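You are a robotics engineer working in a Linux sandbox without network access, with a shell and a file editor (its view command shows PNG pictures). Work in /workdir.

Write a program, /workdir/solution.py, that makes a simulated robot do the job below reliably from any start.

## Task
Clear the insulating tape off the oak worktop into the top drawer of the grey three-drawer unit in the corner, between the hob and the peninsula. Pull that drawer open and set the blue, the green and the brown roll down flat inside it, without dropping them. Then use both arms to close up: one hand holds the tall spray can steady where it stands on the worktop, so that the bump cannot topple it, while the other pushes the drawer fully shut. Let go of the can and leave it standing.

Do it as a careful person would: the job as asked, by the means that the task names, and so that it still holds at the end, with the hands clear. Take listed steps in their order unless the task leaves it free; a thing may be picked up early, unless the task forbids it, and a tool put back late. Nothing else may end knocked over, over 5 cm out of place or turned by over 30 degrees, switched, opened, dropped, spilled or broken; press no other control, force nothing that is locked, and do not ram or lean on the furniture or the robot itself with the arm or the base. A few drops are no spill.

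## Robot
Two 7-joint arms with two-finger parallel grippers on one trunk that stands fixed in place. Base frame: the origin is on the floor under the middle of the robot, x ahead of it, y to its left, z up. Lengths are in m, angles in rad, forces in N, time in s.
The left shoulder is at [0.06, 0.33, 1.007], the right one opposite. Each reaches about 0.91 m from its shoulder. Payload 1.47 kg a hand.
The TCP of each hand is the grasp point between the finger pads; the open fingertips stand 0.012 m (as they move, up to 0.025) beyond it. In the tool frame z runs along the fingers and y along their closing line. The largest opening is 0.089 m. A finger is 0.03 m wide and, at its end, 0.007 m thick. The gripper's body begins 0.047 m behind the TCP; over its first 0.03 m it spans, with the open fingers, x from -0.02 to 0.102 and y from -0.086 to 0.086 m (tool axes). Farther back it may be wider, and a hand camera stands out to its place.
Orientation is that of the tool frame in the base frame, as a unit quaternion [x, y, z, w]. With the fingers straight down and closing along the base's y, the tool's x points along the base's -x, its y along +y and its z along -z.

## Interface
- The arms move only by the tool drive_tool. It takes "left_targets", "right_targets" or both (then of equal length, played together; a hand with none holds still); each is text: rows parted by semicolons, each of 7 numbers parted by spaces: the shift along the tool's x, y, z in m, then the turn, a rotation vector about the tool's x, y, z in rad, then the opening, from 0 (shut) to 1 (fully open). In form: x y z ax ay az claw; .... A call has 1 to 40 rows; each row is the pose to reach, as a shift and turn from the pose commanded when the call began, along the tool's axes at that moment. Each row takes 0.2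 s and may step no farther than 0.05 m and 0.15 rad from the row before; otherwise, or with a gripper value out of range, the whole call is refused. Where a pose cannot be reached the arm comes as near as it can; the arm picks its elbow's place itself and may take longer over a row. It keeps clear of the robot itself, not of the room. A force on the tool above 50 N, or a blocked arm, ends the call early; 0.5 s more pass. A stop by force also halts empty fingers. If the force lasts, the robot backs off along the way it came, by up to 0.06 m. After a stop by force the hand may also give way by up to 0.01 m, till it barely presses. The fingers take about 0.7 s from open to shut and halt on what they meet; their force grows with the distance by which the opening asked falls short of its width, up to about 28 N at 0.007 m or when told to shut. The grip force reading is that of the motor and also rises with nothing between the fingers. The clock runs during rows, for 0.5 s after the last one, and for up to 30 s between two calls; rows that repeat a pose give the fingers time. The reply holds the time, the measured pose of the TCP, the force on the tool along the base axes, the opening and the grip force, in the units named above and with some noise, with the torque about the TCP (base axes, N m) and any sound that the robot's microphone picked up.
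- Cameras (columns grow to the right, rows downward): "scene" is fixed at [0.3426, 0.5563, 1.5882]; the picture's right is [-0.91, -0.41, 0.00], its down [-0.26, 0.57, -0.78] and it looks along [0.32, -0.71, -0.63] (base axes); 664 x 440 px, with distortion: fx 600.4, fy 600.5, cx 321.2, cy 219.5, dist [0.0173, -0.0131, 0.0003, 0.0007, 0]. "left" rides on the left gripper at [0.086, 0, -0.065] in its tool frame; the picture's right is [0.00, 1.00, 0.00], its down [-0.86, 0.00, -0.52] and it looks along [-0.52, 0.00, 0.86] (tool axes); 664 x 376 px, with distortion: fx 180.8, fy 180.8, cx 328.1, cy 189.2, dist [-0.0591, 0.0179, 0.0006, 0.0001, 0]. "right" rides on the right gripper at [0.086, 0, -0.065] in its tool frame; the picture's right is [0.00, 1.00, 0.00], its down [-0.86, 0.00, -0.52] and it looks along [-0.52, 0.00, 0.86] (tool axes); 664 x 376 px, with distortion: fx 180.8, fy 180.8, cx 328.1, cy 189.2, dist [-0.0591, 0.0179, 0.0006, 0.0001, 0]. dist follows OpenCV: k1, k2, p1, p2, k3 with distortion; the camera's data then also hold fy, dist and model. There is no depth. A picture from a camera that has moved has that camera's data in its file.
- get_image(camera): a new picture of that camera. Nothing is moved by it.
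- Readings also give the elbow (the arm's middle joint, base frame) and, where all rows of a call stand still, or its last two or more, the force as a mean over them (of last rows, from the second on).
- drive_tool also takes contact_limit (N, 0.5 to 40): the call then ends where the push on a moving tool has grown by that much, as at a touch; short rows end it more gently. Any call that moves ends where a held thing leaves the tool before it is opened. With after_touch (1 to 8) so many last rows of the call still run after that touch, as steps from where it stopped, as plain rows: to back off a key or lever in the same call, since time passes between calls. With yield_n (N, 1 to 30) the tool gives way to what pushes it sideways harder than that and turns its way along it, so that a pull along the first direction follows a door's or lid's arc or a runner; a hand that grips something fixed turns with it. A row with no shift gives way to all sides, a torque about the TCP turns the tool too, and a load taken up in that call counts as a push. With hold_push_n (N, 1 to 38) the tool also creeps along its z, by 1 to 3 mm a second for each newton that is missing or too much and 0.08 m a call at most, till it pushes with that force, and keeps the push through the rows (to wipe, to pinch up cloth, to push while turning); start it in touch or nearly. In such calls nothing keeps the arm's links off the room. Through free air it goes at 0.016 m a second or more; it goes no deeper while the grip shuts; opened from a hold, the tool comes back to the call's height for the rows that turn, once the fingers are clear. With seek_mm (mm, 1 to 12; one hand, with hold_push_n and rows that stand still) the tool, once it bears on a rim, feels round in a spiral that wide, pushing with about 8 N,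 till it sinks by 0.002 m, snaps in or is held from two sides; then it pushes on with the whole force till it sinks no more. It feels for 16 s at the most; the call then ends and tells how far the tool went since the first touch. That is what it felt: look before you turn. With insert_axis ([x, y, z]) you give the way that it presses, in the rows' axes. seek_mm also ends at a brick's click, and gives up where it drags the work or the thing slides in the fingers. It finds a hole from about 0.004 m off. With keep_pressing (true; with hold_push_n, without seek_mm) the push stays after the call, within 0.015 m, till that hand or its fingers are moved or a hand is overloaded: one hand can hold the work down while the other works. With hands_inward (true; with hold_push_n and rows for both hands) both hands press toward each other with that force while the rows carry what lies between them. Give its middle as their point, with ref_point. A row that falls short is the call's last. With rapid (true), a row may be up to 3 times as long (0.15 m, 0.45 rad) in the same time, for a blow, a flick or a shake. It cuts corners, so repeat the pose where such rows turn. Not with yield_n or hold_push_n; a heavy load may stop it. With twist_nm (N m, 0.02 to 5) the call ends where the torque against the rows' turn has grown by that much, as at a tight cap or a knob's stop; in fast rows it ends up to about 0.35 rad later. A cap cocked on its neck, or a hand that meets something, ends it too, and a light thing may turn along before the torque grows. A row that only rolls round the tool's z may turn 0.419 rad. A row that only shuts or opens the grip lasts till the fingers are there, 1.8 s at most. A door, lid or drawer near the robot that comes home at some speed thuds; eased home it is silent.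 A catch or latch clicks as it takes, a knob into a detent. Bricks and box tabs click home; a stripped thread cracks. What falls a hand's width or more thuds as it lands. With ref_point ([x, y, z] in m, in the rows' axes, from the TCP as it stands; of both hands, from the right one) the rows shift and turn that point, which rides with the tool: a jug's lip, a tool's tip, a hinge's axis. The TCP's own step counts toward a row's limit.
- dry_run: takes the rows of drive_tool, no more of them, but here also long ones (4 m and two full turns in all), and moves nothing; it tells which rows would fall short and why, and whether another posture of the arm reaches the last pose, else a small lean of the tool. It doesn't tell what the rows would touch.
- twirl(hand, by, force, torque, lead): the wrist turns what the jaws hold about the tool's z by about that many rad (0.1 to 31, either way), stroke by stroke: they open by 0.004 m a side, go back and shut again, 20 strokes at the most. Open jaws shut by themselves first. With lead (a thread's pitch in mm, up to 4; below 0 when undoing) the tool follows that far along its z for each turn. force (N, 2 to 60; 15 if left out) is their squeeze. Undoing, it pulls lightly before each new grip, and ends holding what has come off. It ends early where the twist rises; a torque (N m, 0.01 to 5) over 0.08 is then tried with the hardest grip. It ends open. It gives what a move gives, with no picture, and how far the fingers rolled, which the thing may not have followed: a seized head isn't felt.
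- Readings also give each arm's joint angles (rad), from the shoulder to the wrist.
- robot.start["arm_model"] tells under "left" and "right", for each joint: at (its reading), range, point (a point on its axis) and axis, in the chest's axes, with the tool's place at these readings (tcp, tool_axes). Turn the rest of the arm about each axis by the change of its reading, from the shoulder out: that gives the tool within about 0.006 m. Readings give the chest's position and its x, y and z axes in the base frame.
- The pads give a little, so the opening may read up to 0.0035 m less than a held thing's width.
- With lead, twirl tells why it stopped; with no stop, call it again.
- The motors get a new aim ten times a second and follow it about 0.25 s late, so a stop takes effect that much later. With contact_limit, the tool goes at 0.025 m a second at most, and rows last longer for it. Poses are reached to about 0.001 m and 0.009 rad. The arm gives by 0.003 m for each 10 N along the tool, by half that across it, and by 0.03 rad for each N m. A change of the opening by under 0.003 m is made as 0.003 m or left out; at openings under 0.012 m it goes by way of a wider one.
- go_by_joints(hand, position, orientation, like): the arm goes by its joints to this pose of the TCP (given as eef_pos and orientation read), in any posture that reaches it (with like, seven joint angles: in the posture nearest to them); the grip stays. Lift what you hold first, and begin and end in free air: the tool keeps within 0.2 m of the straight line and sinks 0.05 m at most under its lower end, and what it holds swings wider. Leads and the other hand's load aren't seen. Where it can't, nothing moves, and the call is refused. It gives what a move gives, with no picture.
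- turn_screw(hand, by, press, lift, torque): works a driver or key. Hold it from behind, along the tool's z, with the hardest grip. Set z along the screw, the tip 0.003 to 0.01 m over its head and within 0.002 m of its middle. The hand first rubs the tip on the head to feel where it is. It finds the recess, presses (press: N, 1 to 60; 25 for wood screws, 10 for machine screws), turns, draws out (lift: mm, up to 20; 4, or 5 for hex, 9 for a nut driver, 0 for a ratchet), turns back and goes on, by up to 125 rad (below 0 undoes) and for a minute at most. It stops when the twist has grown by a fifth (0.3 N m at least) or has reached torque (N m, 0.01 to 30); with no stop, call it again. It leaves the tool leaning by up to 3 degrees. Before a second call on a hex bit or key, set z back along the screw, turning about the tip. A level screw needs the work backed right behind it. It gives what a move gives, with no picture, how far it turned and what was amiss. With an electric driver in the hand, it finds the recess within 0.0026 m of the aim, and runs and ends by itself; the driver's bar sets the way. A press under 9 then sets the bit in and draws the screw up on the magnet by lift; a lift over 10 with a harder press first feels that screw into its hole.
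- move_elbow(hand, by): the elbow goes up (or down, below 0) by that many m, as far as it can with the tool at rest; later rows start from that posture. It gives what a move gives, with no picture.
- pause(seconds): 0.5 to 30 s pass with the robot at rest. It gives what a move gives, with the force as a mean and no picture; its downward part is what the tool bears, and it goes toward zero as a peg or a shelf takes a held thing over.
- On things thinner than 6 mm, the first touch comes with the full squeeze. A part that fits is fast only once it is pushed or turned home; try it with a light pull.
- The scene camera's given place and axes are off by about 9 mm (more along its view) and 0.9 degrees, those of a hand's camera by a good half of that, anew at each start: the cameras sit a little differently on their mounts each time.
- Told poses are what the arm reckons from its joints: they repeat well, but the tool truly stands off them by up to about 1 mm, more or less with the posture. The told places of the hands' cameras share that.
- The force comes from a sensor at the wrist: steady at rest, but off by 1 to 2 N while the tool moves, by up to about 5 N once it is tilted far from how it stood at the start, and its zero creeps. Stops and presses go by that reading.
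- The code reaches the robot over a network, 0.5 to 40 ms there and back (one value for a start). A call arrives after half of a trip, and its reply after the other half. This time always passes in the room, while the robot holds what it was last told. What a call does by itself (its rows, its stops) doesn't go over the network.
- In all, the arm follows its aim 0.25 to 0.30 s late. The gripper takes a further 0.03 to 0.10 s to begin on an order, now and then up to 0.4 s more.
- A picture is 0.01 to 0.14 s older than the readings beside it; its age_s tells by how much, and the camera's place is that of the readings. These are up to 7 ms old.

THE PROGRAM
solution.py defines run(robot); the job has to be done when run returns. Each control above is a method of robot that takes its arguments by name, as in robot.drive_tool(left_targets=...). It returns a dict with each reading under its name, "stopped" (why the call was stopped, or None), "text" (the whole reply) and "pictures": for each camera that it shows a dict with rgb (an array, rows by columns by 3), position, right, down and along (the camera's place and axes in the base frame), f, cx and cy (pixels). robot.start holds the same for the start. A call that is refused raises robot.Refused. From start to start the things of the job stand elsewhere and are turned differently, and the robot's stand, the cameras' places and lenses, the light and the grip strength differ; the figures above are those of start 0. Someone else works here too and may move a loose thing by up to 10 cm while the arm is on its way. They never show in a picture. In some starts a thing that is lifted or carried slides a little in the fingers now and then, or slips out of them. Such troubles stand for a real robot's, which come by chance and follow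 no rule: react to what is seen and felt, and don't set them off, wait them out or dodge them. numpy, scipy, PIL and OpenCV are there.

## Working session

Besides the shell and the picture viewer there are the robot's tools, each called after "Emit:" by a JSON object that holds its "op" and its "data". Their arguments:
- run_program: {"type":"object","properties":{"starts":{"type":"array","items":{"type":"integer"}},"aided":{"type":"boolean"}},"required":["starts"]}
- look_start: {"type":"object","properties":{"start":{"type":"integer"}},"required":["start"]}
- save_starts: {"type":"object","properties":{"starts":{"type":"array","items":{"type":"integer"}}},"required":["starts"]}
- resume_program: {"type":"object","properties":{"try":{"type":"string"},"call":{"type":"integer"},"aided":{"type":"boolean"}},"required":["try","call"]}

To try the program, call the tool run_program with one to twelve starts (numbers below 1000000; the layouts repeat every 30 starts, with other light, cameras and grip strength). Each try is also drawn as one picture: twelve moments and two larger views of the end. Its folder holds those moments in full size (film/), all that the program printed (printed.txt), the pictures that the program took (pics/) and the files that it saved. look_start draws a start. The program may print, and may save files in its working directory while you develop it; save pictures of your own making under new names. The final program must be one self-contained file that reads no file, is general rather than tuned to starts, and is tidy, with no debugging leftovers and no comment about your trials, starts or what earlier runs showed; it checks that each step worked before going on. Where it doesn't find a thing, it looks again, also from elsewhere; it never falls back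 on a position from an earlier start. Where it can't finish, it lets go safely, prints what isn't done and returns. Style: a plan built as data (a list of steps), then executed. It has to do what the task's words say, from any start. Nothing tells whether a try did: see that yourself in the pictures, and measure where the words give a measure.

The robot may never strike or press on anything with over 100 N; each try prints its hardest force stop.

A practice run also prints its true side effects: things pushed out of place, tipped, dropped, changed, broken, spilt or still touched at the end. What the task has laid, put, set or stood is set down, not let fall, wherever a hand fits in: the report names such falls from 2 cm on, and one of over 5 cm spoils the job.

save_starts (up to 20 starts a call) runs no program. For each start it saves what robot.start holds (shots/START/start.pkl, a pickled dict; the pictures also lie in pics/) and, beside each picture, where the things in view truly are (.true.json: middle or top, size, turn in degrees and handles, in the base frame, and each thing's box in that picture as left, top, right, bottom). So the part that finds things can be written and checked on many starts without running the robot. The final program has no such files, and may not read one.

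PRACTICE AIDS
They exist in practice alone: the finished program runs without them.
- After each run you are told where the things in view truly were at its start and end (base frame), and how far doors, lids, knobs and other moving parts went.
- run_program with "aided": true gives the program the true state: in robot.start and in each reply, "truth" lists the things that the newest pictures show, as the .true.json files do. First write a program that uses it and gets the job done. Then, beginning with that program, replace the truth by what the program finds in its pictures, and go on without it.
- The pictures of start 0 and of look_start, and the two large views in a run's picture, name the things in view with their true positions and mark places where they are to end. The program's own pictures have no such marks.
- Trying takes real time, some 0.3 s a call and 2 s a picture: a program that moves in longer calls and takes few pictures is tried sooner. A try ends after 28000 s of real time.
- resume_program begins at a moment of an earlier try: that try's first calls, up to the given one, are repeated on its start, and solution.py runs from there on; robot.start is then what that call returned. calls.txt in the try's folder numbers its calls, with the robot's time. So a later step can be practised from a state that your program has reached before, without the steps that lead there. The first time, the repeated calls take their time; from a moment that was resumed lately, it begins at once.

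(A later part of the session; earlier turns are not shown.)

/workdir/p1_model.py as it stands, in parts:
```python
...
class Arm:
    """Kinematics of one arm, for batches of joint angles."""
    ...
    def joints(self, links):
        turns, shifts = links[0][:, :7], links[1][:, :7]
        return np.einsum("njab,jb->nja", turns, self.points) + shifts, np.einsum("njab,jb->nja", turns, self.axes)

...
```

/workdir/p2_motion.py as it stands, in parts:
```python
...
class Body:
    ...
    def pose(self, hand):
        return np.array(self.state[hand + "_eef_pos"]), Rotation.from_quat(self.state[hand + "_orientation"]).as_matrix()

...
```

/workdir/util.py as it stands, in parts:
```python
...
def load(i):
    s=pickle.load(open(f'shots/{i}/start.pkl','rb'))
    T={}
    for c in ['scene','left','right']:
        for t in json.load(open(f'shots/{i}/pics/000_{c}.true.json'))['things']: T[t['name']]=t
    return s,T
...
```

```bash
cd /workdir && sed -n 321,620p p4_job.py; cat dbg.py
```

```text
        """Grasps of a roll, each with its carry: into the drawer or else, at an extra cost, to a nearer spot."""
        moves, grasps = [], {}
        for into_drawer in (True, False):
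            for hand in self.body.nearest_hands(self.room.posts[name].xy):
                if hand not in grasps:
                    self.park(OTHER[hand])
                    found = self.grasp_options(name, hand)
                    grasps[hand] = found[:2] + found[2::max(1, len(found) // 4)]
                for grasp in grasps[hand]:
                    held = self.held_pose(name, *grasp.legs[-1][:2])
                    for carry in self.carry_options(name, hand, grasp.q_end, held, places, into_drawer)[:1]:
                        cost = grasp.cost + carry.cost + (0.0 if into_drawer else detour)
                        LOGF(f"  plan {hand} {into_drawer} tilt {np.arccos(-grasp.legs[-1].R[2,2]):.2f} {grasp.cost:.2f} {carry.cost:.2f}")
                        moves.append(grasp._replace(cost=cost, then=carry))
                    if len(moves) > 1 and min(move.cost for move in moves) < CHEAP_MOVE:
                        return moves
        return moves

    def pick(self, name, move):
        """Go down round a roll, watching it, and grip it. If that fails, the hand comes up again empty."""
        body, room, hand = self.body, self.room, move.hand
        planned = room.posts[name].xy
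        self.eyes.look()
        shift = np.r_[room.posts[name].xy - planned, 0]
        legs = shifted(move.legs, shift)
        if name not in self.eyes.seen or length(shift) > 0.03 or not body.can_follow(hand, legs):
            LOGF(f"not as planned {name} {shift} {name in self.eyes.seen}")
            return False
        body.line(hand, legs[0].p, legs[0].R)
        if all(body.line(hand, leg.p, contact_limit=5) for leg in legs[1:]):
            self.eyes.look()
            rest = np.r_[room.posts[name].xy - planned, 0] - shift
            LOGF(f"rest {rest} {name in self.eyes.seen}")
            if name in self.eyes.seen and length(rest) < 0.012:
                if length(rest) > 0.003:
                    body.line(hand, legs[-1].p + rest, contact_limit=5)
                body.grip(hand, 0)
                if body.holds(hand, ROLL_RADIUS):
                    body.held[hand] = self.held_pose(name, *body.pose(hand))
                    self.eyes.forget(name)
                    return True
                body.grip(hand, legs[-1].width)
        LOGF(f"missed {name}")
        for leg in legs[-2::-1]:
            body.line(hand, np.r_[body.pose(hand)[0][:2], leg.p[2]] if leg is legs[-2] else leg.p)
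        return False

    def set_down(self, name, carry):
        """Carry the held roll and set it down by touch. If something is in the way, it comes back up with it."""
        body, hand = self.body, carry.hand
        lift, via, over, low, spot = carry.legs
        for leg in (lift, via, over):
            if not body.line(hand, leg.p, leg.R, speed=0.08) or not body.holds(hand, ROLL_RADIUS):
                return False
            if leg is not via and self.eyes.see_held(hand, name):
                return False
        if body.line(hand, low.p, contact_limit=6) and not body.line(hand, spot.p - 0.012 * UP, contact_limit=4):
            p, R = body.pose(hand)
            LOGF(f"touched {p - spot.p}")
            if body.holds(hand, ROLL_RADIUS) and p[2] - spot.p[2] < 0.012:
                middle = p + R @ body.held[hand][0]
                body.grip(hand, LOOSE)
                body.held[hand] = None
                self.eyes.expect(name, middle[:2], DRAWER_FLOOR if middle[2] < WORKTOP_TOP else WORKTOP_TOP)
                body.line(hand, low.p, speed=0.05)
                body.line(hand, over.p, speed=0.08)
                return True
        LOGF("blocked")
        if body.pose(hand)[0][2] < low.p[2]:
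            body.line(hand, low.p, speed=0.05)
        body.line(hand, over.p, speed=0.08)
        return False

    def carry(self, name, move, places):
        """Bring the held roll to where the move was to take it, or to the next best place."""
        body, hand, planned = self.body, move.hand, move.then
        into_drawer = planned.legs[-1].p[2] < WORKTOP_TOP
        for attempt in range(6):
            if not body.holds(hand, ROLL_RADIUS):
                LOGF("slipped")
                body.held[hand] = None
                return
            options = self.carry_options(name, hand, body.q(hand), body.held[hand], places, into_drawer and attempt < 4)
            if attempt == 0 and body.can_follow(hand, planned.legs):
                options = sorted(options + [planned._replace(cost=planned.cost + 0.3)], key=lambda option: option.cost)
            options = options or self.carry_options(name, hand, body.q(hand), body.held[hand], places, False)
            if options and self.set_down(name, options[0]):
                if self.room.posts[name].bottom == DRAWER_FLOOR:
                    self.laid.add(name)
                return
        self.lay_down(hand)

    def lay_down(self, hand):
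        """Lower what a hand holds till it rests on something, and let go of it there."""
        body = self.body
        p = body.pose(hand)[0]
        body.line(hand, np.r_[p[:2], DRAWER_FLOOR], contact_limit=4)
        body.grip(hand, LOOSE)
        body.held[hand] = None
        body.line(hand, np.r_[p[:2], max(p[2], CARRY_HEIGHT + 0.03)], speed=0.08)

    def lies_in_drawer(self, name):
        """Whether a roll was last seen on the drawer's floor, beside the other things there and not on them."""
        post = self.room.posts.get(name)
        return post is not None and post.bottom == DRAWER_FLOOR and all(
            length(other.xy - post.xy) > other.radius + ROLL_RADIUS - 0.008
            for other in self.room.posts.values() if other is not post and other.bottom == DRAWER_FLOOR)

    def stow(self, name, last_chance):
        """Set a roll down in the drawer. One that cannot be got at now is left for a last chance."""
        detour, fruitless = 2.5, 0
        for _ in range(12):
            self.seek(name)
            if not self.lies_in_drawer(name):
                self.laid.discard(name)
            if name in self.laid:
                return
            places = self.upright_places(name)
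            move = self.enter(self.plan_move(name, places, detour))
            if not move:
                fruitless += 1
                if fruitless == 2:
                    break
                post = self.room.posts[name]
                self.look_down_on(np.r_[post.xy, post.bottom])
            elif self.pick(name, move):
                self.carry(name, move, places)
                detour += 2.5 * (move.then.legs[-1].p[2] > WORKTOP_TOP)
        if self.lies_in_drawer(name):
            self.laid.add(name)
        elif last_chance:
            raise Trouble(f"the {TITLES[name]} could not be put in the drawer")

    def check_rolls(self):
        for hand in HANDS:
            self.park(hand)
        self.eyes.look()
        for name in ROLLS:
            if name not in self.laid or not self.lies_in_drawer(name):
                self.stow(name, last_chance=True)

    # Closing up

    def can_options(self, hand, count=6000):
        xy = self.room.posts["can"].xy
        heading, tilt = self.uniform(-np.pi, np.pi, count), self.uniform(0.7, 1.6, count)
        camera_below = self.rng.random(count) < 0.3
        R = attitude(heading, tilt, np.pi * camera_below)
        height, run_up = self.uniform(0.075, CAN_LID - 0.018, count), self.uniform(0.09, 0.16, count)
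        p = np.r_[xy, WORKTOP_TOP] + height[:, None] * UP - self.uniform(0.002, 0.008, (count, 1)) * level(heading)
        before = p - run_up[:, None] * level(heading) + self.uniform(0, 0.05, (count, 1)) * UP
        legs = [Leg(before, R, FULL_OPENING), Leg(p, R, FULL_OPENING, ("can",))]
        return self.body.options(hand, legs, 0.5 * np.abs(tilt - 1.4) + 4 * (0.16 - run_up) + camera_below)

    def close_in_on_can(self, option):
        """Come up to the can in short steps, looking at it after each. False if it is no longer there to take."""
        body, room, hand = self.body, self.room, option.hand
        planned, (front, grasp) = room.posts["can"].xy, option.legs
        shares, aim = np.linspace(0, 1, int(length(grasp.p - front.p) / 0.025) + 2), front.p
        for share in (*shares, 1.0):
            self.eyes.look((hand,) if share else CAMERAS)
            shift = np.r_[room.posts["can"].xy - planned, 0]
            LOGF(f"can shift {shift} {'can' in self.eyes.seen}")
            lost = "can" not in self.eyes.seen and length(grasp.p - aim) > 0.05
            if lost or length(shift) > 0.025 or not (share or body.can_follow(hand, shifted(option.legs, shift))):
                return False
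            aim = front.p + share * (grasp.p - front.p)
            if not body.line(hand, aim + shift, grasp.R, speed=0.04):
                return False
        return True

    def hold_can(self):
        body = self.body
        self.eyes.forget_drawer()
        for attempt in range(7):
            self.seek("can")
            hand = ("left", "left", "left", "right")[attempt % 4]
            self.park(OTHER[hand])
            option = self.enter(self.can_options(hand))
            if not option:
                continue
            front, grasp = option.legs
            if self.close_in_on_can(option):
                body.grip(hand, 0)
                if body.holds(hand, CAN_RADIUS):
                    self.holder = (hand, front.p - grasp.p)
                    return
                body.grip(hand, FULL_OPENING)
            back = Leg(front.p, front.R, FULL_OPENING, ("can",))
            if body.can_follow(hand, [back]):
                body.line(hand, back.p, speed=0.05)
        raise Trouble("the can could not be taken hold of")

    def push_options(self, hand, count=6000):
        room = self.room
        heading, roll = room.heading + self.rng.normal(0, 0.25, count), np.pi / 2 * self.rng.integers(0, 4, count)
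        tilt_end = self.uniform(0.8, 1.4, count)
        tilt = np.where(self.rng.random(count) < 0.4, tilt_end, self.uniform(0.2, tilt_end, count))
        left, height = self.uniform(-0.2, 0.2, count), self.uniform(0.76, 0.845, count)

        def at(out, tilt, slack=0.0):
            R = attitude(heading, tilt, roll)
            tip = room.point(PANEL_FACE - out - slack, left, height)
            return tip - tip_reach(0.0, R, room.inward)[:, None] * room.inward - fingertip(0.0) * R[..., 2:, 2] * UP, R
        touch, ease = ("panel",), min(0.03, room.out)
        legs = [Leg(*at(room.out, tilt, 0.025), 0.0), Leg(*at(room.out, tilt), 0.0, touch),
                Leg(*at(ease, tilt_end), 0.0, touch, ease), Leg(*at(0.0, tilt_end), 0.0, touch, 0.0),
                Leg(*at(0.0, tilt_end, 0.06), 0.0, touch)]
        return self.body.options(hand, legs, 2 * np.abs(left) + 0.5 * (tilt_end - tilt) + np.abs(heading - room.heading))

    def push_shut(self):
        body, room = self.body, self.room
        for _ in range(4):
            hand = OTHER[self.holder[0]]
            option = self.enter(self.push_options(hand))
            if not option or not body.holds(self.holder[0], CAN_RADIUS):
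                self.release_can()
                self.hold_can()
                continue
            front, touch, near, home, away = option.legs
            body.line(hand, touch.p, touch.R, speed=0.04)
            body.line(hand, near.p, near.R, speed=0.06)
            for force in (12, 25, 38):
                stopped = not body.line(hand, home.p + 0.012 * room.inward, contact_limit=force)
                room.out = max(0.0, (home.p - body.pose(hand)[0]) @ room.inward)
                LOGF(f"pushed {force} {stopped} {(home.p - body.pose(hand)[0]) @ room.inward}")
                if stopped and room.out < 0.002:
                    break
            body.line(hand, body.pose(hand)[0] + away.p - home.p)
            self.eyes.see_drawer()
            if room.out < 0.003:
                return
        raise Trouble("the drawer is not fully shut")

    def release_can(self):
        body, (hand, back) = self.body, self.holder
        body.grip(hand, FULL_OPENING)
        if body.width(hand) < 2 * CAN_RADIUS + 0.01:
            body.grip(hand, FULL_OPENING, rows=5)
        self.holder = None
        body.line(hand, body.aims[hand][0] + back, speed=0.05)

    def withdraw(self):
        for hand in HANDS:
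            self.park(hand)
        self.seek("can")

    def let_go(self):
        """After trouble: set down or release whatever is held, and draw back if that can be done."""
        try:
            if self.holder:
                self.release_can()
            for hand in HANDS:
                if self.body.held[hand] is not None:
                    self.lay_down(hand)
                elif self.body.openings[hand] == 0 and self.body.width(hand) > 0.005:
                    self.body.grip(hand, min(FULL_OPENING, self.body.width(hand) + 0.02))
            for hand in HANDS if self.room else ():
                self.park(hand)
        except (Trouble, self.body.robot.Refused) as trouble:
            print(f"Could not draw back: {trouble}.")


PLAN = [
    ("find the drawer unit", Job.find_counter, ()),
    ("find the rolls and the can", Job.survey, ()),
    ("pull the drawer open by its knob", Job.pull_knob, ()),
    ("draw the drawer wide", Job.draw_wide, ()),
    ("look for room in the drawer", Job.inspect_drawer, ()),
    *((f"set the {name} roll in the drawer", Job.stow, (name, False)) for name in ROLLS),
    ("get every roll to lie in the drawer", Job.check_rolls, ()),
    ("hold the spray can", Job.hold_can, ()),
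    ("push the drawer shut", Job.push_shut, ()),
    ("let go of the can", Job.release_can, ()),
    ("draw both hands back and see the can standing", Job.withdraw, ()),
]


def run(robot):
    job = Job(robot)
    for number, (what, step, arguments) in enumerate(PLAN):
        try:
            LOGF("== " + what)
            step(job, *arguments)
        except (Trouble, robot.Refused) as trouble:
            job.let_go()
            print(f"Stopped: {trouble}. Not done: " + "; ".join(entry[0] for entry in PLAN[number:]) + ".")
            return
    print("Done.")
import pickle as _pk, time as _tm
_T0=_tm.time(); _CALLS=[]; _DEPTH=[0]
def LOGF(s):
    with open('trace.txt','a') as f: f.write(f'[{_tm.time()-_T0:5.0f}] {s}\n')
def DBG(body, r, h, aim):
    p=np.array(r[h+'_eef_pos']);loc=body.room.local(p) if body.room else p
    LOGF(f"{h[0]} t{r['time']} loc{np.round(loc,3).tolist()} e{'' if aim is None else np.round(1000*(p-aim[0]),1).tolist()} F{r[h+'_contact_force']} w{r[h+'_opening']} q{np.round(r[h+'_joint angles'],2).tolist()} {(r['stopped'] or '')[:150]} {[l for l in r['text'].splitlines() if 'sound' in l or 'heard' in l] or ''}")
    if r['stopped'] and 'limit at' in r['stopped']: LOGF('TEXT '+r['text'][:900])
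def DBGPIC(*a): pass
def RECORD(cls):
    init=cls.__init__
    class Spy:
        def __init__(s,robot): s.robot=robot; s.start=robot.start
        def get_image(s,camera):
            r=s.robot.get_image(camera=camera); _CALLS[-1]['pics'].append((camera,r.get('truth'))); return r
    def new_init(self,robot,body):
        _pk.dump({k:v for k,v in robot.start.items() if k!='pictures'},open('start.pkl','wb')); init(self,Spy(robot),body)
    cls.__init__=new_init
    def wrap(name,f):
        def g(self,*a,**k):
            b=self.body
            if not _DEPTH[0]:
                _CALLS.append(dict(method=name,args=a,pics=[],state={k:v for k,v in b.state.items() if k not in('pictures','truth','text','arm_model')},out=b.room.out if b.room else 0,held=dict(b.held),
                    origin=(b.room.origin,b.room.heading) if b.room else None))
            _DEPTH[0]+=1
            try: r=f(self,*a,**k)
            finally: _DEPTH[0]-=1
            if not _DEPTH[0]:
                _pk.dump(_CALLS,open('calls.pkl','wb'))
                if b.room: LOGF(f"   eyes#{len(_CALLS)-1} {name} {a if name!='expect' else a[0]} -> {r} seen {sorted(map(str,self.seen))} out {b.room.out:.3f} "+' '.join(f"{n}{np.round(b.room.local(np.r_[p.xy,0])[:2],3).tolist()}" for n,p in b.room.posts.items() if n in TITLES))
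            return r
        return g
    for name in ('find_counter','look','expect','forget','see_knob','feel_counter','see_drawer','see_held','map_drawer','map_worktop','forget_drawer'): setattr(cls,name,wrap(name,getattr(cls,name)))
```

```bash
cd /workdir && cat > t_walk.py <<'EOF'
import pickle, numpy as np, solution as S
data, start = pickle.load(open('runs/020_start117/walk.pkl','rb'))
arm = S.Arm(start,'left')
print(len(data))
rows=[]
for q0, like, res in data:
    like=np.array(like); q0=np.array(q0)
    (p,),(R,)=arm.pose(like[None])
    dev = np.inf if res is None else np.abs(np.array(res)-like).max()
    links=arm.links(like[None]); pts,axes=arm.joints(links)
    rows.append((dev,p,R,like,q0,pts[0],res))
dev=np.array([r[0] for r in rows])
print('refused',np.isinf(dev).sum(),'dev>0.4',((dev>0.4)&np.isfinite(dev)).sum(),'dev>0.1',((dev>0.1)&np.isfinite(dev)).sum(),'ok',(dev<=0.1).sum())
np.set_printoptions(precision=2,suppress=True,linewidth=200)
bad=dev>0.4
P=np.array([r[1] for r in rows]); Z=np.array([r[2][:,2] for r in rows]); Q=np.array([r[3] for r in rows])
for lo,hi in [(0,1.1),(1.1,1.2),(1.2,1.25),(1.25,1.3),(1.3,1.35),(1.35,1.4),(1.4,2)]:
    m=(P[:,2]>=lo)&(P[:,2]<hi)
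    print('z',lo,hi,[f"{(bad&m&(Z[:,2]>=a)&(Z[:,2]<b)).sum()}/{(m&(Z[:,2]>=a)&(Z[:,2]<b)).sum()}" for a,b in [(-1.1,-.8),(-.8,-.6),(-.6,-.4),(-.4,-.2),(-.2,0),(0,1.1)]])
for j in range(7):
    e=np.quantile(Q[:,j],np.linspace(0,1,9))
    print('q',j,[f"{a:.2f}:{(bad&(Q[:,j]>=a)&(Q[:,j]<=b)).sum()}" for a,b in zip(e,e[1:])])
pickle.dump(rows,open('walkrows.pkl','wb'))
EOF
python t_walk.py
```

```text
701
refused 0 dev>0.4 1 dev>0.1 57 ok 644
z 0 1.1 ['0/7', '0/11', '0/9', '0/2', '0/0', '0/0']
z 1.1 1.2 ['0/14', '0/6', '0/9', '0/18', '0/4', '0/1']
z 1.2 1.25 ['0/7', '0/4', '0/4', '0/11', '0/8', '0/4']
z 1.25 1.3 ['0/7', '0/3', '0/4', '0/7', '0/9', '0/8']
z 1.3 1.35 ['0/3', '0/0', '0/5', '0/8', '0/10', '0/15']
z 1.35 1.4 ['0/0', '0/1', '0/4', '0/4', '0/8', '0/18']
z 1.4 2 ['0/0', '0/5', '0/22', '0/15', '0/43', '1/383']
q 0 ['-1.48:1', '-1.07:0', '-0.84:0', '-0.64:0', '-0.52:0', '-0.39:0', '-0.15:0', '0.15:0']
q 1 ['-0.98:0', '-0.71:0', '-0.57:0', '-0.46:1', '-0.35:0', '-0.22:0', '-0.12:0', '0.09:0']
q 2 ['-1.46:0', '-1.01:0', '-0.80:0', '-0.58:0', '-0.43:0', '-0.27:1', '-0.10:0', '0.13:0']
q 3 ['0.81:0', '1.09:1', '1.23:0', '1.38:0', '1.55:0', '1.71:0', '1.90:0', '2.11:0']
q 4 ['-2.80:0', '-2.04:0', '-1.25:0', '-0.75:1', '-0.20:0', '0.23:0', '0.90:0', '1.66:0']
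q 5 ['-1.14:0', '-0.61:1', '-0.26:0', '0.06:0', '0.38:0', '0.72:0', '1.21:0', '1.72:0']
q 6 ['-2.76:0', '-1.70:0', '-1.20:0', '-0.71:0', '-0.21:0', '0.24:0', '0.73:1', '1.45:0']
```

```bash
cd /workdir && cat t_hop.py; grep -l "hop refused\|HOP DEVIATED" runs/*/trace.txt; grep -h -B3 -A1 "hop refused\|HOP DEVIATED" runs/01[3-8]*/trace.txt | cut -c1-220 | head -60; python - <<'EOF'
import pickle, numpy as np
rows=pickle.load(open('/workdir/walkrows.pkl','rb'))
np.set_printoptions(precision=2,suppress=True,linewidth=200)
for r in sorted(rows,key=lambda r:-r[0])[:8]:
    print(round(r[0],2),r[1],r[2][:,2],r[3],np.array(r[6]))
EOF
```

```text
import re,glob,pickle,numpy as np,sys
import solution as S
rows=[]
for d in sorted(glob.glob('runs/01[3-9]_*')):
    try: st=pickle.load(open(d+'/start.pkl','rb'))
    except Exception: continue
    arms={h:S.Arm(st,h) for h in S.HANDS}
    L=open(d+'/trace.txt').read().split('\n')
    for i,l in enumerate(L):
        m=re.search(r'hop (left|right) like (\[.*?\])',l)
        if not m: continue
        h,g=m[1],np.array(eval(m[2])); a=arms[h]
        J=a.joints(a.links(g[None]))[0][0]
        for l2 in L[i+1:i+3]:
            if 'refused' in l2: rows.append((9,h,g,J,a.pose(g[None]),d)); break
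            m2=re.search(r' q(\[.*?\])',l2)
            if m2: rows.append((np.abs(np.array(eval(m2[1]))-g).max(),h,g,J,a.pose(g[None]),d)); break
print(len(rows), np.percentile([r[0] for r in rows],[50,75,90,95]))
pickle.dump(rows,open('v/hops.pkl','wb'))
def show(r):
    p,R=r[4]; cam=p[0]+R[0]@S.HAND_CAMERA
    print(f'{r[0]:.2f}',r[1][0],r[2].round(2),'elbow',r[3][3].round(2),'wrist',r[3][6].round(2),'tcp',p[0].round(2),'z',R[0][:,2].round(1))
for r in sorted(rows,key=lambda r:-r[0])[:24]: show(r)
print('highest wrists')
for r in sorted(rows,key=lambda r:-r[3][6][2])[:30]: show(r)
runs/010_start36/trace.txt
runs/013_start60/trace.txt
runs/013_start61/trace.txt
runs/013_start62/trace.txt
runs/013_start63/trace.txt
runs/014_start66/trace.txt
runs/014_start71/trace.txt
runs/014_start74/trace.txt
runs/014_start75/trace.txt
runs/015_start80/trace.txt
runs/016_start87/trace.txt
runs/017_start90/trace.txt
runs/017_start91/trace.txt
runs/017_start95/trace.txt
runs/018_start117/trace.txt
[   13] == find the rolls and the can
[   13] route pad 0.06 ends [0.03 0.03] nodes 2
[   13] hop left like [0.173, -1.063, -0.681, 1.907, 0.518, 1.695, -1.287] bow 0.065 sag 0.000 self 0.158
[   23] HOP DEVIATED
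[   23] l t8.3 loc[-0.313, 0.596, 1.342] e[0.1, 0.3, 0.2] F[-0.1, 0.5, 0.5] w0.0888 q[-0.58, -0.62, -0.57, 1.83, 0.94, 2.13, -1.7]  
[   23] route pad 0.06 ends [0.03 0.03] nodes 2
[   23] hop left like [0.298, -1.08, -0.791, 1.963, 0.369, 1.638, -1.196] bow 0.020 sag 0.000 self 0.098
[   26] HOP DEVIATED
[   26] l t9.7 loc[-0.28, 0.628, 1.287] e[0.3, -0.1, 0.4] F[-0.2, 0.5, 0.7] w0.0888 q[-0.08, -0.76, -0.78, 1.92, 0.65, 1.84, -1.49]  
--
[  454] hop right like [0.549, -0.946, -0.8, 2.039, 0.088, 1.541, 0.078] bow 0.005 sag 0.000 self 0.168
[  457] r t213.3 loc[-0.195, -0.275, 1.194] e[-0.6, -0.0, -0.0] F[-0.2, -0.1, -0.2] w0.0888 q[0.52, -0.92, -0.79, 2.04, 0.11, 1.55, 0.05]  
[  457] hop right like [0.28, -1.109, -0.75, 1.975, 0.301, 1.538, -0.818] bow 0.006 sag 0.000 self 0.168
[  460] HOP DEVIATED
[  460] r t215.4 loc[-0.27, -0.325, 1.294] e[0.1, 0.1, -0.1] F[-0.2, -0.1, -0.3] w0.0888 q[-0.17, -0.76, -0.72, 1.93, 0.65, 1.75, -1.16]  
--
[   13] == find the rolls and the can
[   13] route pad 0.06 ends [0.03 0.03] nodes 2
[   13] hop right like [0.453, -1.044, -0.917, 1.911, 0.511, 1.801, -1.246] bow 0.077 sag 0.000 self 0.149
[   22] HOP DEVIATED
[   22] r t7.6 loc[-0.684, -0.302, 1.292] e[-0.7, -1.0, 0.5] F[0.0, 0.0, -0.2] w0.0888 q[-0.07, -0.55, -0.9, 1.85, 0.84, 2.16, -1.64]  
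[   23] route pad 0.06 ends [0.03 0.03] nodes 2
[   23] hop right like [0.828, -0.811, -1.176, 1.562, 0.593, 1.929, -1.695] bow 0.017 sag 0.000 self 0.094
[   26] HOP DEVIATED
[   26] r t9.3 loc[-0.648, -0.369, 1.32] e[0.3, -0.1, 0.2] F[0.1, 0.3, -0.4] w0.0888 q[0.68, -0.51, -1.34, 1.52, 0.83, 2.13, -1.89]  
--
[   13] == find the rolls and the can
[   13] route pad 0.06 ends [0.03 0.03] nodes 2
[   13] hop right like [0.46, -1.054, -0.924, 1.926, 0.529, 1.794, -1.248] bow 0.070 sag 0.000 self 0.147
[   23] HOP DEVIATED
[   23] r t7.7 loc[-0.73, -0.345, 1.292] e[-1.7, -0.6, 0.3] F[-6.1, -2.6, 2.6] w0.0887 q[-0.07, -0.55, -0.9, 1.86, 0.86, 2.17, -1.65]  
[   23] route pad 0.06 ends [0.03 0.03] nodes 2
[   23] hop right like [0.834, -0.831, -1.17, 1.583, 0.603, 1.913, -1.69] bow 0.018 sag 0.000 self 0.092
[   26] HOP DEVIATED
[   26] r t9.4 loc[-0.694, -0.411, 1.32] e[-0.3, 0.1, -0.0] F[-5.2, -2.8, 2.3] w0.0887 q[0.68, -0.53, -1.32, 1.55, 0.84, 2.11, -1.89]  
--
[  529] hop right like [0.623, -0.495, -0.823, 1.833, -0.222, 1.6, -0.486] bow 0.034 sag 0.006 self 0.165
[  532] r t240.7 loc[-0.647, -0.48, 1.143] e[0.2, 0.2, 0.1] F[0.0, 0.2, 1.2] w0.0887 q[0.59, -0.48, -0.8, 1.83, -0.2, 1.6, -0.5]  
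[  532] hop right like [0.481, -0.875, -1.074, 1.798, 0.585, 1.902, -1.13] bow 0.024 sag 0.000 self 0.140
[  534] HOP DEVIATED
[  534] r t242.6 loc[-0.74, -0.38, 1.284] e[-0.2, 0.6, 0.1] F[-5.2, -2.8, 2.8] w0.0887 q[0.24, -0.55, -1.12, 1.76, 0.79, 2.12, -1.36]  
--
[   13] == find the rolls and the can
[   13] route pad 0.06 ends [0.03 0.03] nodes 2
[   13] hop right like [0.416, -1.058, -0.893, 1.935, 0.497, 1.76, -1.227] bow 0.074 sag 0.000 self 0.150
[   24] HOP DEVIATED
[   24] r t8.5 loc[-0.683, -0.248, 1.291] e[0.5, 0.5, 0.3] F[0.1, -0.4, -0.4] w0.0888 q[-0.08, -0.58, -0.87, 1.87, 0.83, 2.11, -1.61]  
[   25] route pad 0.06 ends [0.03 0.03] nodes 2
[   25] hop right like [0.789, -0.826, -1.142, 1.588, 0.569, 1.882, -1.676] bow 0.017 sag 0.000 self 0.102
[   28] HOP DEVIATED
[   28] r t11.0 loc[-0.65, -0.316, 1.319] e[0.0, -0.3, 0.1] F[0.2, -0.6, -0.7] w0.0888 q[0.62, -0.52, -1.29, 1.55, 0.81, 2.08, -1.88]  
--
[   12] hop right like [0.812, -0.111, -0.808, 1.4, 0.583, 2.072, -1.995] bow 0.024 sag 0.000 self 0.115
[   22] r t7.4 loc[-0.406, -0.224, 1.255] e[0.3, 0.3, 0.0] F[0.5, 0.7, -0.1] w0.0887 q[0.79, -0.1, -0.79, 1.4, 0.59, 2.08, -2.0]  
[   22] hop right like [0.736, -0.253, -1.719, 1.424, 1.169, 2.41, -1.838] bow 0.027 sag 0.000 self 0.058
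[   26] HOP DEVIATED
[   26] r t9.4 loc[-0.671, -0.36, 1.353] e[-0.5, -0.4, 0.2] F[0.1, 0.4, -0.1] w0.0887 q[-0.22, 0.17, -1.18, 1.39, 1.52, 2.76, -1.94]  
--
[   12] == find the rolls and the can
[   12] route pad 0.06 ends [0.03 0.03] nodes 2
0.47 [0.1  0.51 1.83] [0.2  0.49 0.85] [-1.09 -0.45 -0.24  1.22 -0.61 -0.27  1.3 ] [-1.05 -0.47 -0.15  1.29 -0.21 -0.27  0.83]
0.37 [0.21 0.92 1.14] [ 0.15  0.9  -0.4 ] [-1.3   0.01  0.22  1.96  1.7  -0.31 -0.46] [-0.93  0.01 -0.15  1.95  1.72 -0.3  -0.48]
0.34 [0.44 0.39 1.57] [0.9  0.21 0.37] [-0.33 -0.69  0.13  2.07  0.18 -0.2   1.03] [-0.31 -0.68  0.19  2.04  0.53 -0.2   0.7 ]
0.33 [-0.21  0.87  1.48] [-0.26  0.95  0.2 ] [-0.57 -0.34 -1.18  1.69  0.22 -0.21 -2.24] [-0.58 -0.34 -1.23  1.7  -0.1  -0.21 -1.91]
0.31 [0.29 0.55 1.66] [-0.7   0.31  0.64] [-1.45  0.03  1.17  1.29 -2.6   1.98  2.55] [-1.17  0.01  0.86  1.3  -2.57  1.96  2.57]
0.31 [0.17 0.55 1.31] [ 0.93 -0.33 -0.16] [-0.6  -0.95 -0.79  2.1   0.79  1.66 -2.34] [-0.91 -0.72 -0.72  2.06  0.98  1.89 -2.5 ]
0.3 [0.02 0.27 1.85] [0.29 0.04 0.96] [-0.41 -0.75  0.01  1.28 -0.28 -0.26 -0.99] [-0.38 -0.75  0.07  1.29 -0.03 -0.26 -1.29]
0.28 [0.02 0.84 1.15] [ 0.15  0.93 -0.34] [-0.75 -0.52 -0.67  2.2   2.16 -0.19 -0.81] [-0.78 -0.53 -0.62  2.27  1.9  -0.18 -0.53]
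```

```bash
cd /workdir && ls runs/019_start117 runs/020_start117; head -c 3000 runs/019_start117/printed.txt; ls old; ls *.py
```

```text
runs/019_start117:
calls.txt
film
film.png
pics
printed.txt
solution.py

runs/020_start117:
calls.txt
film
film.png
pics
printed.txt
solution.py
walk.pkl
[-0.38 -0.42 -0.57  1.28  0.44  2.01 -2.24] dev 0.05  z [ 0.55 -0.23 -0.8 ] x [-0.05 -0.97  0.24]
[-0.03 -0.56 -0.84  1.81  0.96  1.83 -1.33] REFUSED it found no way there; nothing moved
[-0.38 -0.42 -0.57  1.28  0.44  2.01 -2.24] dev 0.05  z [ 0.55 -0.23 -0.8 ] x [-0.05 -0.97  0.24]
[-0.03 -0.56 -0.84  1.81  0.96  1.83 -0.73] REFUSED it found no way there; nothing moved
[-0.38 -0.42 -0.57  1.28  0.44  2.01 -2.24] dev 0.05  z [ 0.55 -0.23 -0.8 ] x [-0.05 -0.97  0.24]
[-0.03 -0.56 -0.84  1.81  0.96  1.83 -1.93] REFUSED it found no way there; nothing moved
[-0.38 -0.42 -0.57  1.28  0.44  2.01 -2.24] dev 0.05  z [ 0.55 -0.23 -0.8 ] x [-0.05 -0.97  0.24]
[-0.03 -0.56 -0.84  1.81  0.96  1.83  0.67] REFUSED it found no way there; nothing moved
[-0.38 -0.42 -0.57  1.28  0.44  2.01 -2.24] dev 0.05  z [ 0.55 -0.23 -0.8 ] x [-0.05 -0.97  0.24]
[ 0.47 -0.56 -0.84  1.81  0.96  1.83 -1.33] REFUSED it found no way there; nothing moved
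[-0.38 -0.42 -0.57  1.28  0.44  2.01 -2.24] dev 0.05  z [ 0.55 -0.23 -0.8 ] x [-0.05 -0.97  0.24]
[-0.53 -0.56 -0.84  1.81  0.96  1.83 -1.33] REFUSED it found no way there; nothing moved
[-0.38 -0.42 -0.57  1.28  0.44  2.01 -2.24] dev 0.05  z [ 0.55 -0.23 -0.8 ] x [-0.05 -0.97  0.24]
[-0.03 -0.56 -0.84  1.81  0.66  1.83 -1.33] dev 0.02  z [ 0.51 -0.7  -0.5 ] x [ 0.46 -0.26  0.85]
[-0.38 -0.42 -0.57  1.28  0.44  2.01 -2.24] dev 0.05  z [ 0.55 -0.23 -0.8 ] x [-0.05 -0.97  0.24]
[-0.03 -0.56 -0.84  1.81  1.26  1.83 -1.33] REFUSED it found no way there; nothing moved
[-0.38 -0.42 -0.57  1.28  0.44  2.01 -2.24] dev 0.05  z [ 0.55 -0.23 -0.8 ] x [-0.05 -0.97  0.24]
[-0.03 -0.56 -0.84  1.81  0.96  2.13 -1.33] REFUSED it found no way there; nothing moved
[-0.38 -0.42 -0.57  1.28  0.44  2.01 -2.24] dev 0.05  z [ 0.55 -0.23 -0.8 ] x [-0.05 -0.97  0.24]
[-0.03 -0.56 -0.84  1.81  0.96  1.53 -1.33] REFUSED it found no way there; nothing moved
[-0.38 -0.42 -0.57  1.28  0.44  2.01 -2.24] dev 0.05  z [ 0.55 -0.23 -0.8 ] x [-0.05 -0.97  0.24]
[-0.03 -0.56 -0.84  2.11  0.96  1.83 -1.33] dev 0.01  z [ 0.43 -0.89 -0.16] x [0.43 0.04 0.9 ]
[-0.38 -0.42 -0.57  1.28  0.44  2.01 -2.24] dev 0.05  z [ 0.55 -0.23 -0.8 ] x [-0.05 -0.97  0.24]
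[-0.03 -0.26 -0.84  1.81  0.96  1.83 -1.33] dev 0.00  z [ 0.47 -0.8  -0.38] x [ 0.53 -0.09  0.85]
[-0.38 -0.42 -0.57  1.28  0.44  2.01 -2.24] dev 0.05  z [ 0.55 -0.23 -0.8 ] x [-0.05 -0.97  0.24]
[-0.03 -0.56 -0.54  1.81  0.96  1.83 -1.33] dev 3.48 [ 1.27 -0.45 -1.4   1.2  -2.42 -1.66  2.05] z [ 0.35 -0.86 -0.36] x [ 0.2  -0.31  0.93]
p1_model.py
p2_motion.py
p2_v3.py
p3_truth.py
p3_vision_a.py
p4_job.py
solution_vision_016.py
solution_vision_018.py
base.py
cal.py
dbg.py
ds.py
dset.py
ed.py
fake.py
hops.py
hops2.py
inject.py
kin0.py
m1.py
m2.py
m3.py
m4.py
m5.py
mont.py
p1_model.py
p2_motion.py
p3_truth.py
p3_vision.py
p4_job.py
pm.py
replay.py
rp.py
rs.py
solution.py
summ.py
t1.py
t2.py
t3.py
t4.py
t5.py
t6.py
t7.py
t8.py
t_can.py
t_can2.py
t_can3.py
t_col.py
t_counter.py
t_end.py
t_f.py
t_fin.py
t_hop.py
t_knob.py
t_mv.py
t_q.py
t_reach.py
t_st.py
t_walk.py
util.py
vt.py
```

```bash
cd /workdir && sed -i 's/^for r in sorted(rows,key=lambda r:-r\[3\].*$//; s/^print(.highest wrists.)//; s/01\[3-9\]/01[4-8]/' t_hop.py && python t_hop.py; tail -n +31 runs/019_start117/printed.txt | cut -c1-140 | grep -v "^\[-0.38" | head -30
```

```text
1384 [0.027  0.051  0.085  0.1147]
9.00 l [ 0.04 -0.5  -0.92  1.75  0.99  1.94 -1.37] elbow [-0.05  0.38  1.28] wrist [0.25 0.6  1.38] tcp [0.33 0.48 1.34] z [ 0.5 -0.8 -0.2]
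9.00 r [ 0.61 -0.19 -1.67  1.48  1.25  2.43 -1.86] elbow [ 0.04 -0.41  1.29] wrist [ 0.28 -0.63  1.38] tcp [ 0.32 -0.49  1.35] z [ 0.2  1.  -0.1]
9.00 r [ 0.25  0.01 -1.43  1.56  1.44  2.54 -1.84] elbow [ 0.08 -0.38  1.3 ] wrist [ 0.31 -0.62  1.36] tcp [ 0.34 -0.47  1.35] z [ 0.2  1.  -0.1]
9.00 r [-0.2  -0.5  -0.82  1.85  1.1   2.1  -1.2 ] elbow [-0.05 -0.35  1.28] wrist [ 0.22 -0.59  1.36] tcp [ 0.29 -0.45  1.34] z [ 0.4  0.9 -0.1]
9.00 r [-0.45  0.46  0.99  2.98 -0.1  -1.    2.68] elbow [ 0.22 -0.36  1.26] wrist [ 0.3  -0.16  0.94] tcp [ 0.38 -0.06  0.86] z [ 0.5  0.6 -0.5]
9.00 r [ 0.56 -0.13 -0.02  2.53 -2.42  1.52 -0.1 ] elbow [ 0.07 -0.32  1.3 ] wrist [ 0.44 -0.17  1.09] tcp [ 0.57 -0.21  1.16] z [ 0.8 -0.3  0.5]
3.82 l [ 0.4  -0.27 -0.77  1.85  1.38  1.47 -2.08] elbow [0.04 0.38 1.3 ] wrist [0.47 0.45 1.34] tcp [0.53 0.32 1.34] z [ 0.4 -0.9 -0. ]
3.49 l [-0.03 -0.56 -0.84  1.81  0.96  1.83 -1.33] elbow [-0.07  0.37  1.27] wrist [0.24 0.6  1.38] tcp [0.33 0.48 1.34] z [ 0.6 -0.8 -0.2]
3.15 l [ 1.45 -0.22 -1.11  1.8  -1.   -1.18  0.7 ] elbow [0.1  0.37 1.3 ] wrist [0.38 0.19 1.41] tcp [0.41 0.07 1.5 ] z [ 0.2 -0.8  0.6]
0.96 r [ 0.74 -0.25 -1.72  1.42  1.17  2.41 -1.84] elbow [ 0.04 -0.42  1.29] wrist [ 0.29 -0.64  1.38] tcp [ 0.31 -0.49  1.35] z [ 0.2  1.  -0.2]
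0.95 l [-0.03 -0.51 -0.86  1.75  0.94  1.89 -1.35] elbow [-0.05  0.37  1.28] wrist [0.25 0.6  1.38] tcp [0.33 0.48 1.34] z [ 0.5 -0.8 -0.3]
0.85 l [ 0.31 -0.65 -1.03  1.75  0.83  1.84 -1.7 ] elbow [-0.07  0.42  1.26] wrist [0.26 0.61 1.37] tcp [0.32 0.48 1.33] z [ 0.4 -0.9 -0.2]
0.70 l [ 0.09 -0.67 -0.91  1.82  0.69  1.83 -1.63] elbow [-0.09  0.39  1.26] wrist [0.22 0.61 1.35] tcp [0.3 0.5 1.3] z [ 0.5 -0.8 -0.4]
0.53 l [-0.22 -0.55 -0.76  1.82  0.94  2.   -1.34] elbow [-0.07  0.34  1.28] wrist [0.21 0.59 1.38] tcp [0.29 0.47 1.33] z [ 0.5 -0.8 -0.3]
0.48 l [ 0.01 -0.55 -0.88  1.8   0.98  1.86 -1.35] elbow [-0.06  0.37  1.27] wrist [0.25 0.6  1.37] tcp [0.33 0.48 1.34] z [ 0.5 -0.8 -0.2]
0.45 l [-0.03 -0.56 -0.84  1.81  0.96  1.83 -1.33] elbow [-0.07  0.37  1.27] wrist [0.25 0.6  1.38] tcp [0.33 0.48 1.34] z [ 0.6 -0.8 -0.2]
0.32 r [-0.32 -0.02 -0.86  1.8   1.17  2.45 -2.19] elbow [ 0.07 -0.38  1.3 ] wrist [ 0.3  -0.62  1.27] tcp [ 0.33 -0.48  1.25] z [ 0.2  1.  -0.1]
0.28 r [ 0.72 -0.04 -0.54  1.65 -0.53  1.5  -0.4 ] elbow [ 0.1  -0.33  1.3 ] wrist [ 0.53 -0.3   1.28] tcp [ 0.55 -0.37  1.15] z [ 0.1 -0.5 -0.9]
0.27 r [-0.31  0.03  0.48  2.63 -2.78  0.4  -0.24] elbow [ 0.12 -0.32  1.3 ] wrist [ 0.37 -0.26  0.91] tcp [ 0.48 -0.26  0.81] z [ 0.8  0.  -0.7]
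0.27 r [ 0.52  0.   -0.63  1.56  0.67  1.95 -2.04] elbow [ 0.11 -0.34  1.3 ] wrist [ 0.5  -0.3   1.29] tcp [ 0.45 -0.21  1.18] z [-0.3  0.6 -0.7]
0.27 r [ 0.51 -0.   -0.62  1.56  0.66  1.94 -2.04] elbow [ 0.11 -0.34  1.3 ] wrist [ 0.49 -0.3   1.29] tcp [ 0.45 -0.21  1.18] z [-0.3  0.6 -0.7]
0.26 r [ 0.68 -0.01 -0.15  2.47 -2.24  0.12 -0.27] elbow [ 0.1  -0.31  1.3 ] wrist [ 0.35 -0.1   0.98] tcp [ 0.44 -0.07  0.87] z [ 0.6  0.3 -0.7]
0.25 r [ 1.1  -0.02 -0.63  2.53  0.5   0.9  -2.6 ] elbow [ 0.1  -0.31  1.3 ] wrist [ 0.38 -0.15  0.96] tcp [ 0.32 -0.11  0.82] z [-0.3  0.3 -0.9]
0.25 r [-0.07 -0.06 -0.35  1.96 -0.5   1.16 -1.44] elbow [ 0.09 -0.35  1.3 ] wrist [ 0.48 -0.55  1.18] tcp [ 0.47 -0.62  1.04] z [-0.1 -0.4 -0.9]
```

```bash
cd /workdir && cat > t_walk2.py <<'EOF'
import pickle, numpy as np, solution as S
np.set_printoptions(precision=2,suppress=True,linewidth=200)
H=pickle.load(open('v/hops.pkl','rb'))
W=pickle.load(open('walkrows.pkl','rb'))
dev=np.array([r[0] for r in H]); Q=np.array([r[2] for r in H]); J=np.array([r[3] for r in H]); P=np.array([r[4][0][0] for r in H]); Z=np.array([r[4][1][0][:,2] for r in H])
up=J[:,6,2]-J[:,3,2]
for lo,hi in [(-1,-.05),(-.05,0),(0,.02),(.02,.04),(.04,.06),(.06,.08),(.08,.1),(.1,.5)]:
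    m=(up>=lo)&(up<hi); print('wrist above elbow',lo,hi,(dev[m]>0.4).sum(),m.sum())
for lo,hi in [(0,1.2),(1.2,1.25),(1.25,1.28),(1.28,1.3),(1.3,1.32),(1.32,1.34),(1.34,1.36),(1.36,1.4),(1.4,2)]:
    m=(P[:,2]>=lo)&(P[:,2]<hi); print('tcp z',lo,hi,(dev[m]>0.4).sum(),m.sum())
m=(P[:,2]>1.3)&(dev<0.4)
for i in np.flatnonzero(m)[:30]: print(round(dev[i],2),H[i][1][0],Q[i],P[i],Z[i])
f=np.array([-0.56,-0.84,1.81,0.96,1.83])
d=np.array([np.abs(r[3][1:6]-f).max() for r in W])
print('walk')
for i in np.argsort(d)[:8]: print(round(W[i][0],2),W[i][3],W[i][1],W[i][2][:,2], np.abs(W[i][3]-W[i][4]).max().round(2))
EOF
python t_walk2.py
```

```text
wrist above elbow -1 -0.05 2 657
wrist above elbow -0.05 0 0 220
wrist above elbow 0 0.02 0 93
wrist above elbow 0.02 0.04 0 61
wrist above elbow 0.04 0.06 1 68
wrist above elbow 0.06 0.08 1 61
wrist above elbow 0.08 0.1 5 87
wrist above elbow 0.1 0.5 7 137
tcp z 0 1.2 2 953
tcp z 1.2 1.25 0 158
tcp z 1.25 1.28 0 64
tcp z 1.28 1.3 1 45
tcp z 1.3 1.32 0 43
tcp z 1.32 1.34 3 36
tcp z 1.34 1.36 9 63
tcp z 1.36 1.4 0 17
tcp z 1.4 2 1 5
0.09 r [ 0.61 -0.19 -1.67  1.47  1.23  2.42 -1.86] [ 0.32 -0.49  1.35] [ 0.23  0.96 -0.16]
0.1 l [-1.47 -0.6  -0.21  1.65  0.99  2.19 -1.57] [0.21 0.48 1.38] [ 0.78 -0.23 -0.59]
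0.02 l [-0.24 -0.54 -0.11  1.45  0.06  1.76  1.54] [0.34 0.43 1.37] [ 0.46  0.04 -0.89]
0.01 r [ 0.35 -0.07 -0.71  1.86  1.65  1.54 -1.02] [ 0.59 -0.28  1.31] [0.4  0.91 0.11]
0.04 r [-0.12 -0.55 -0.81  1.58  0.69  1.96 -1.47] [ 0.27 -0.51  1.35] [ 0.58  0.62 -0.52]
0.04 l [-0.5  -0.56 -0.6   1.86  0.9   1.99 -1.36] [0.28 0.47 1.32] [ 0.59 -0.71 -0.39]
0.08 r [-0.2  -0.04  0.17  1.24  0.29  1.52 -0.82] [ 0.56 -0.27  1.31] [ 0.39  0.27 -0.88]
0.05 r [ 0.15 -0.5  -1.01  1.62  0.72  1.89 -1.76] [ 0.32 -0.53  1.31] [ 0.53  0.72 -0.44]
0.01 r [ 0.33 -0.39 -0.67  1.82  1.11  1.24 -1.83] [ 0.52 -0.36  1.35] [ 0.61  0.77 -0.19]
0.01 l [ 0.08 -0.3  -0.43  2.    1.44  1.47 -1.88] [0.52 0.28 1.31] [ 0.4  -0.91 -0.02]
0.02 l [ 0.01 -0.52 -0.91  1.61  0.79  1.97 -1.32] [0.29 0.5  1.35] [ 0.54 -0.73 -0.41]
0.01 r [-0.19 -0.45 -0.84  1.79  1.08  2.17 -1.23] [ 0.28 -0.46  1.34] [ 0.39  0.9  -0.18]
0.11 l [ 0.63 -0.25 -0.63  0.81 -0.25  2.27  2.2 ] [0.32 0.44 1.4 ] [ 0.23  0.05 -0.97]
0.02 l [-0.03 -0.55 -0.25  1.43  0.05  1.88  2.37] [0.32 0.43 1.36] [ 0.4  -0.07 -0.91]
0.0 r [-0.2  -0.48 -0.82  1.83  1.08  2.13 -1.21] [ 0.28 -0.45  1.34] [ 0.42  0.89 -0.16]
0.04 l [-1.31 -0.67  0.23  1.44  0.59  1.97  1.08] [0.32 0.41 1.37] [ 0.46  0.07 -0.88]
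0.04 l [ 0.11 -0.19 -1.09  1.12  0.62  2.15 -2.33] [0.31 0.55 1.35] [ 0.45 -0.45 -0.77]
0.01 l [-0.47 -0.29 -0.56  1.42  0.65  2.05 -2.4 ] [0.31 0.53 1.32] [ 0.47 -0.48 -0.74]
0.15 r [ 0.15 -0.63 -0.93  1.69  0.82  2.09 -1.41] [ 0.26 -0.45  1.34] [ 0.32  0.89 -0.32]
0.09 r [ 0.74 -0.25 -1.72  1.44  1.19  2.42 -1.84] [ 0.31 -0.49  1.35] [ 0.16  0.98 -0.15]
0.02 r [ 0.19 -0.62 -0.96  1.67  0.84  2.12 -1.43] [ 0.26 -0.45  1.35] [ 0.28  0.91 -0.31]
0.01 r [ 0.23 -0.12 -1.31  1.59  1.33  2.38 -1.81] [ 0.34 -0.47  1.35] [ 0.26  0.96 -0.1 ]
0.08 l [-1.23 -0.36 -0.14  1.57  0.93  1.98 -1.67] [0.3  0.55 1.35] [ 0.71 -0.34 -0.62]
0.05 l [-0.73 -0.44 -0.4   1.67  0.83  1.81 -1.66] [0.32 0.54 1.34] [ 0.72 -0.4  -0.57]
0.01 l [-0.03 -0.56 -0.84  1.81  0.96  1.83 -1.33] [0.33 0.48 1.34] [ 0.56 -0.8  -0.23]
0.1 l [ 0.33  0.02 -0.87  1.76  1.7   1.4  -1.75] [0.63 0.4  1.31] [ 0.67 -0.74  0.08]
0.01 l [ 0.33  0.01 -0.86  1.77  1.7   1.43 -1.87] [0.63 0.4  1.31] [ 0.65 -0.76  0.09]
0.02 l [-0.09 -0.44 -0.89  1.74  0.95  1.98 -1.48] [0.32 0.5  1.32] [ 0.52 -0.8  -0.29]
0.02 r [-0.36 -0.58 -0.63  1.78  0.71  1.88 -1.55] [ 0.28 -0.5   1.31] [ 0.61  0.59 -0.53]
0.03 l [-0.32 -0.56 -0.7   1.86  0.97  1.97 -1.34] [0.29 0.46 1.33] [ 0.56 -0.78 -0.28]
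walk
0.04 [-0.75 -0.78 -0.86  2.11  1.3   2.01 -2.39] [0.14 0.51 1.39] [ 0.81 -0.53  0.25] 0.41
0.31 [-0.6  -0.95 -0.79  2.1   0.79  1.66 -2.34] [0.17 0.55 1.31] [ 0.93 -0.33 -0.16] 0.31
0.06 [-0.64 -0.6  -0.69  2.1   1.31  1.41 -0.25] [0.28 0.64 1.35] [ 0.98 -0.18  0.09] 0.41
0.09 [-0.62 -0.95 -0.86  2.23  1.08  1.85 -2.76] [0.16 0.5  1.33] [ 0.81 -0.56  0.15] 0.29
0.16 [-0.59 -0.94 -0.73  1.96  0.51  1.47 -1.92] [0.14 0.61 1.32] [ 0.93 -0.   -0.38] 0.43
0.01 [-0.5  -0.09 -0.93  2.05  0.88  1.48  0.35] [0.29 0.71 1.07] [ 0.78 -0.28 -0.56] 0.42
0.01 [ 0.27 -0.65 -0.58  1.62  1.33  1.34 -0.37] [0.34 0.36 1.58] [ 0.5  -0.83  0.23] 0.4
0.04 [-0.51 -0.19 -0.77  2.05  0.46  1.34 -0.06] [0.28 0.7  1.04] [ 0.5  -0.24 -0.83] 0.42
```

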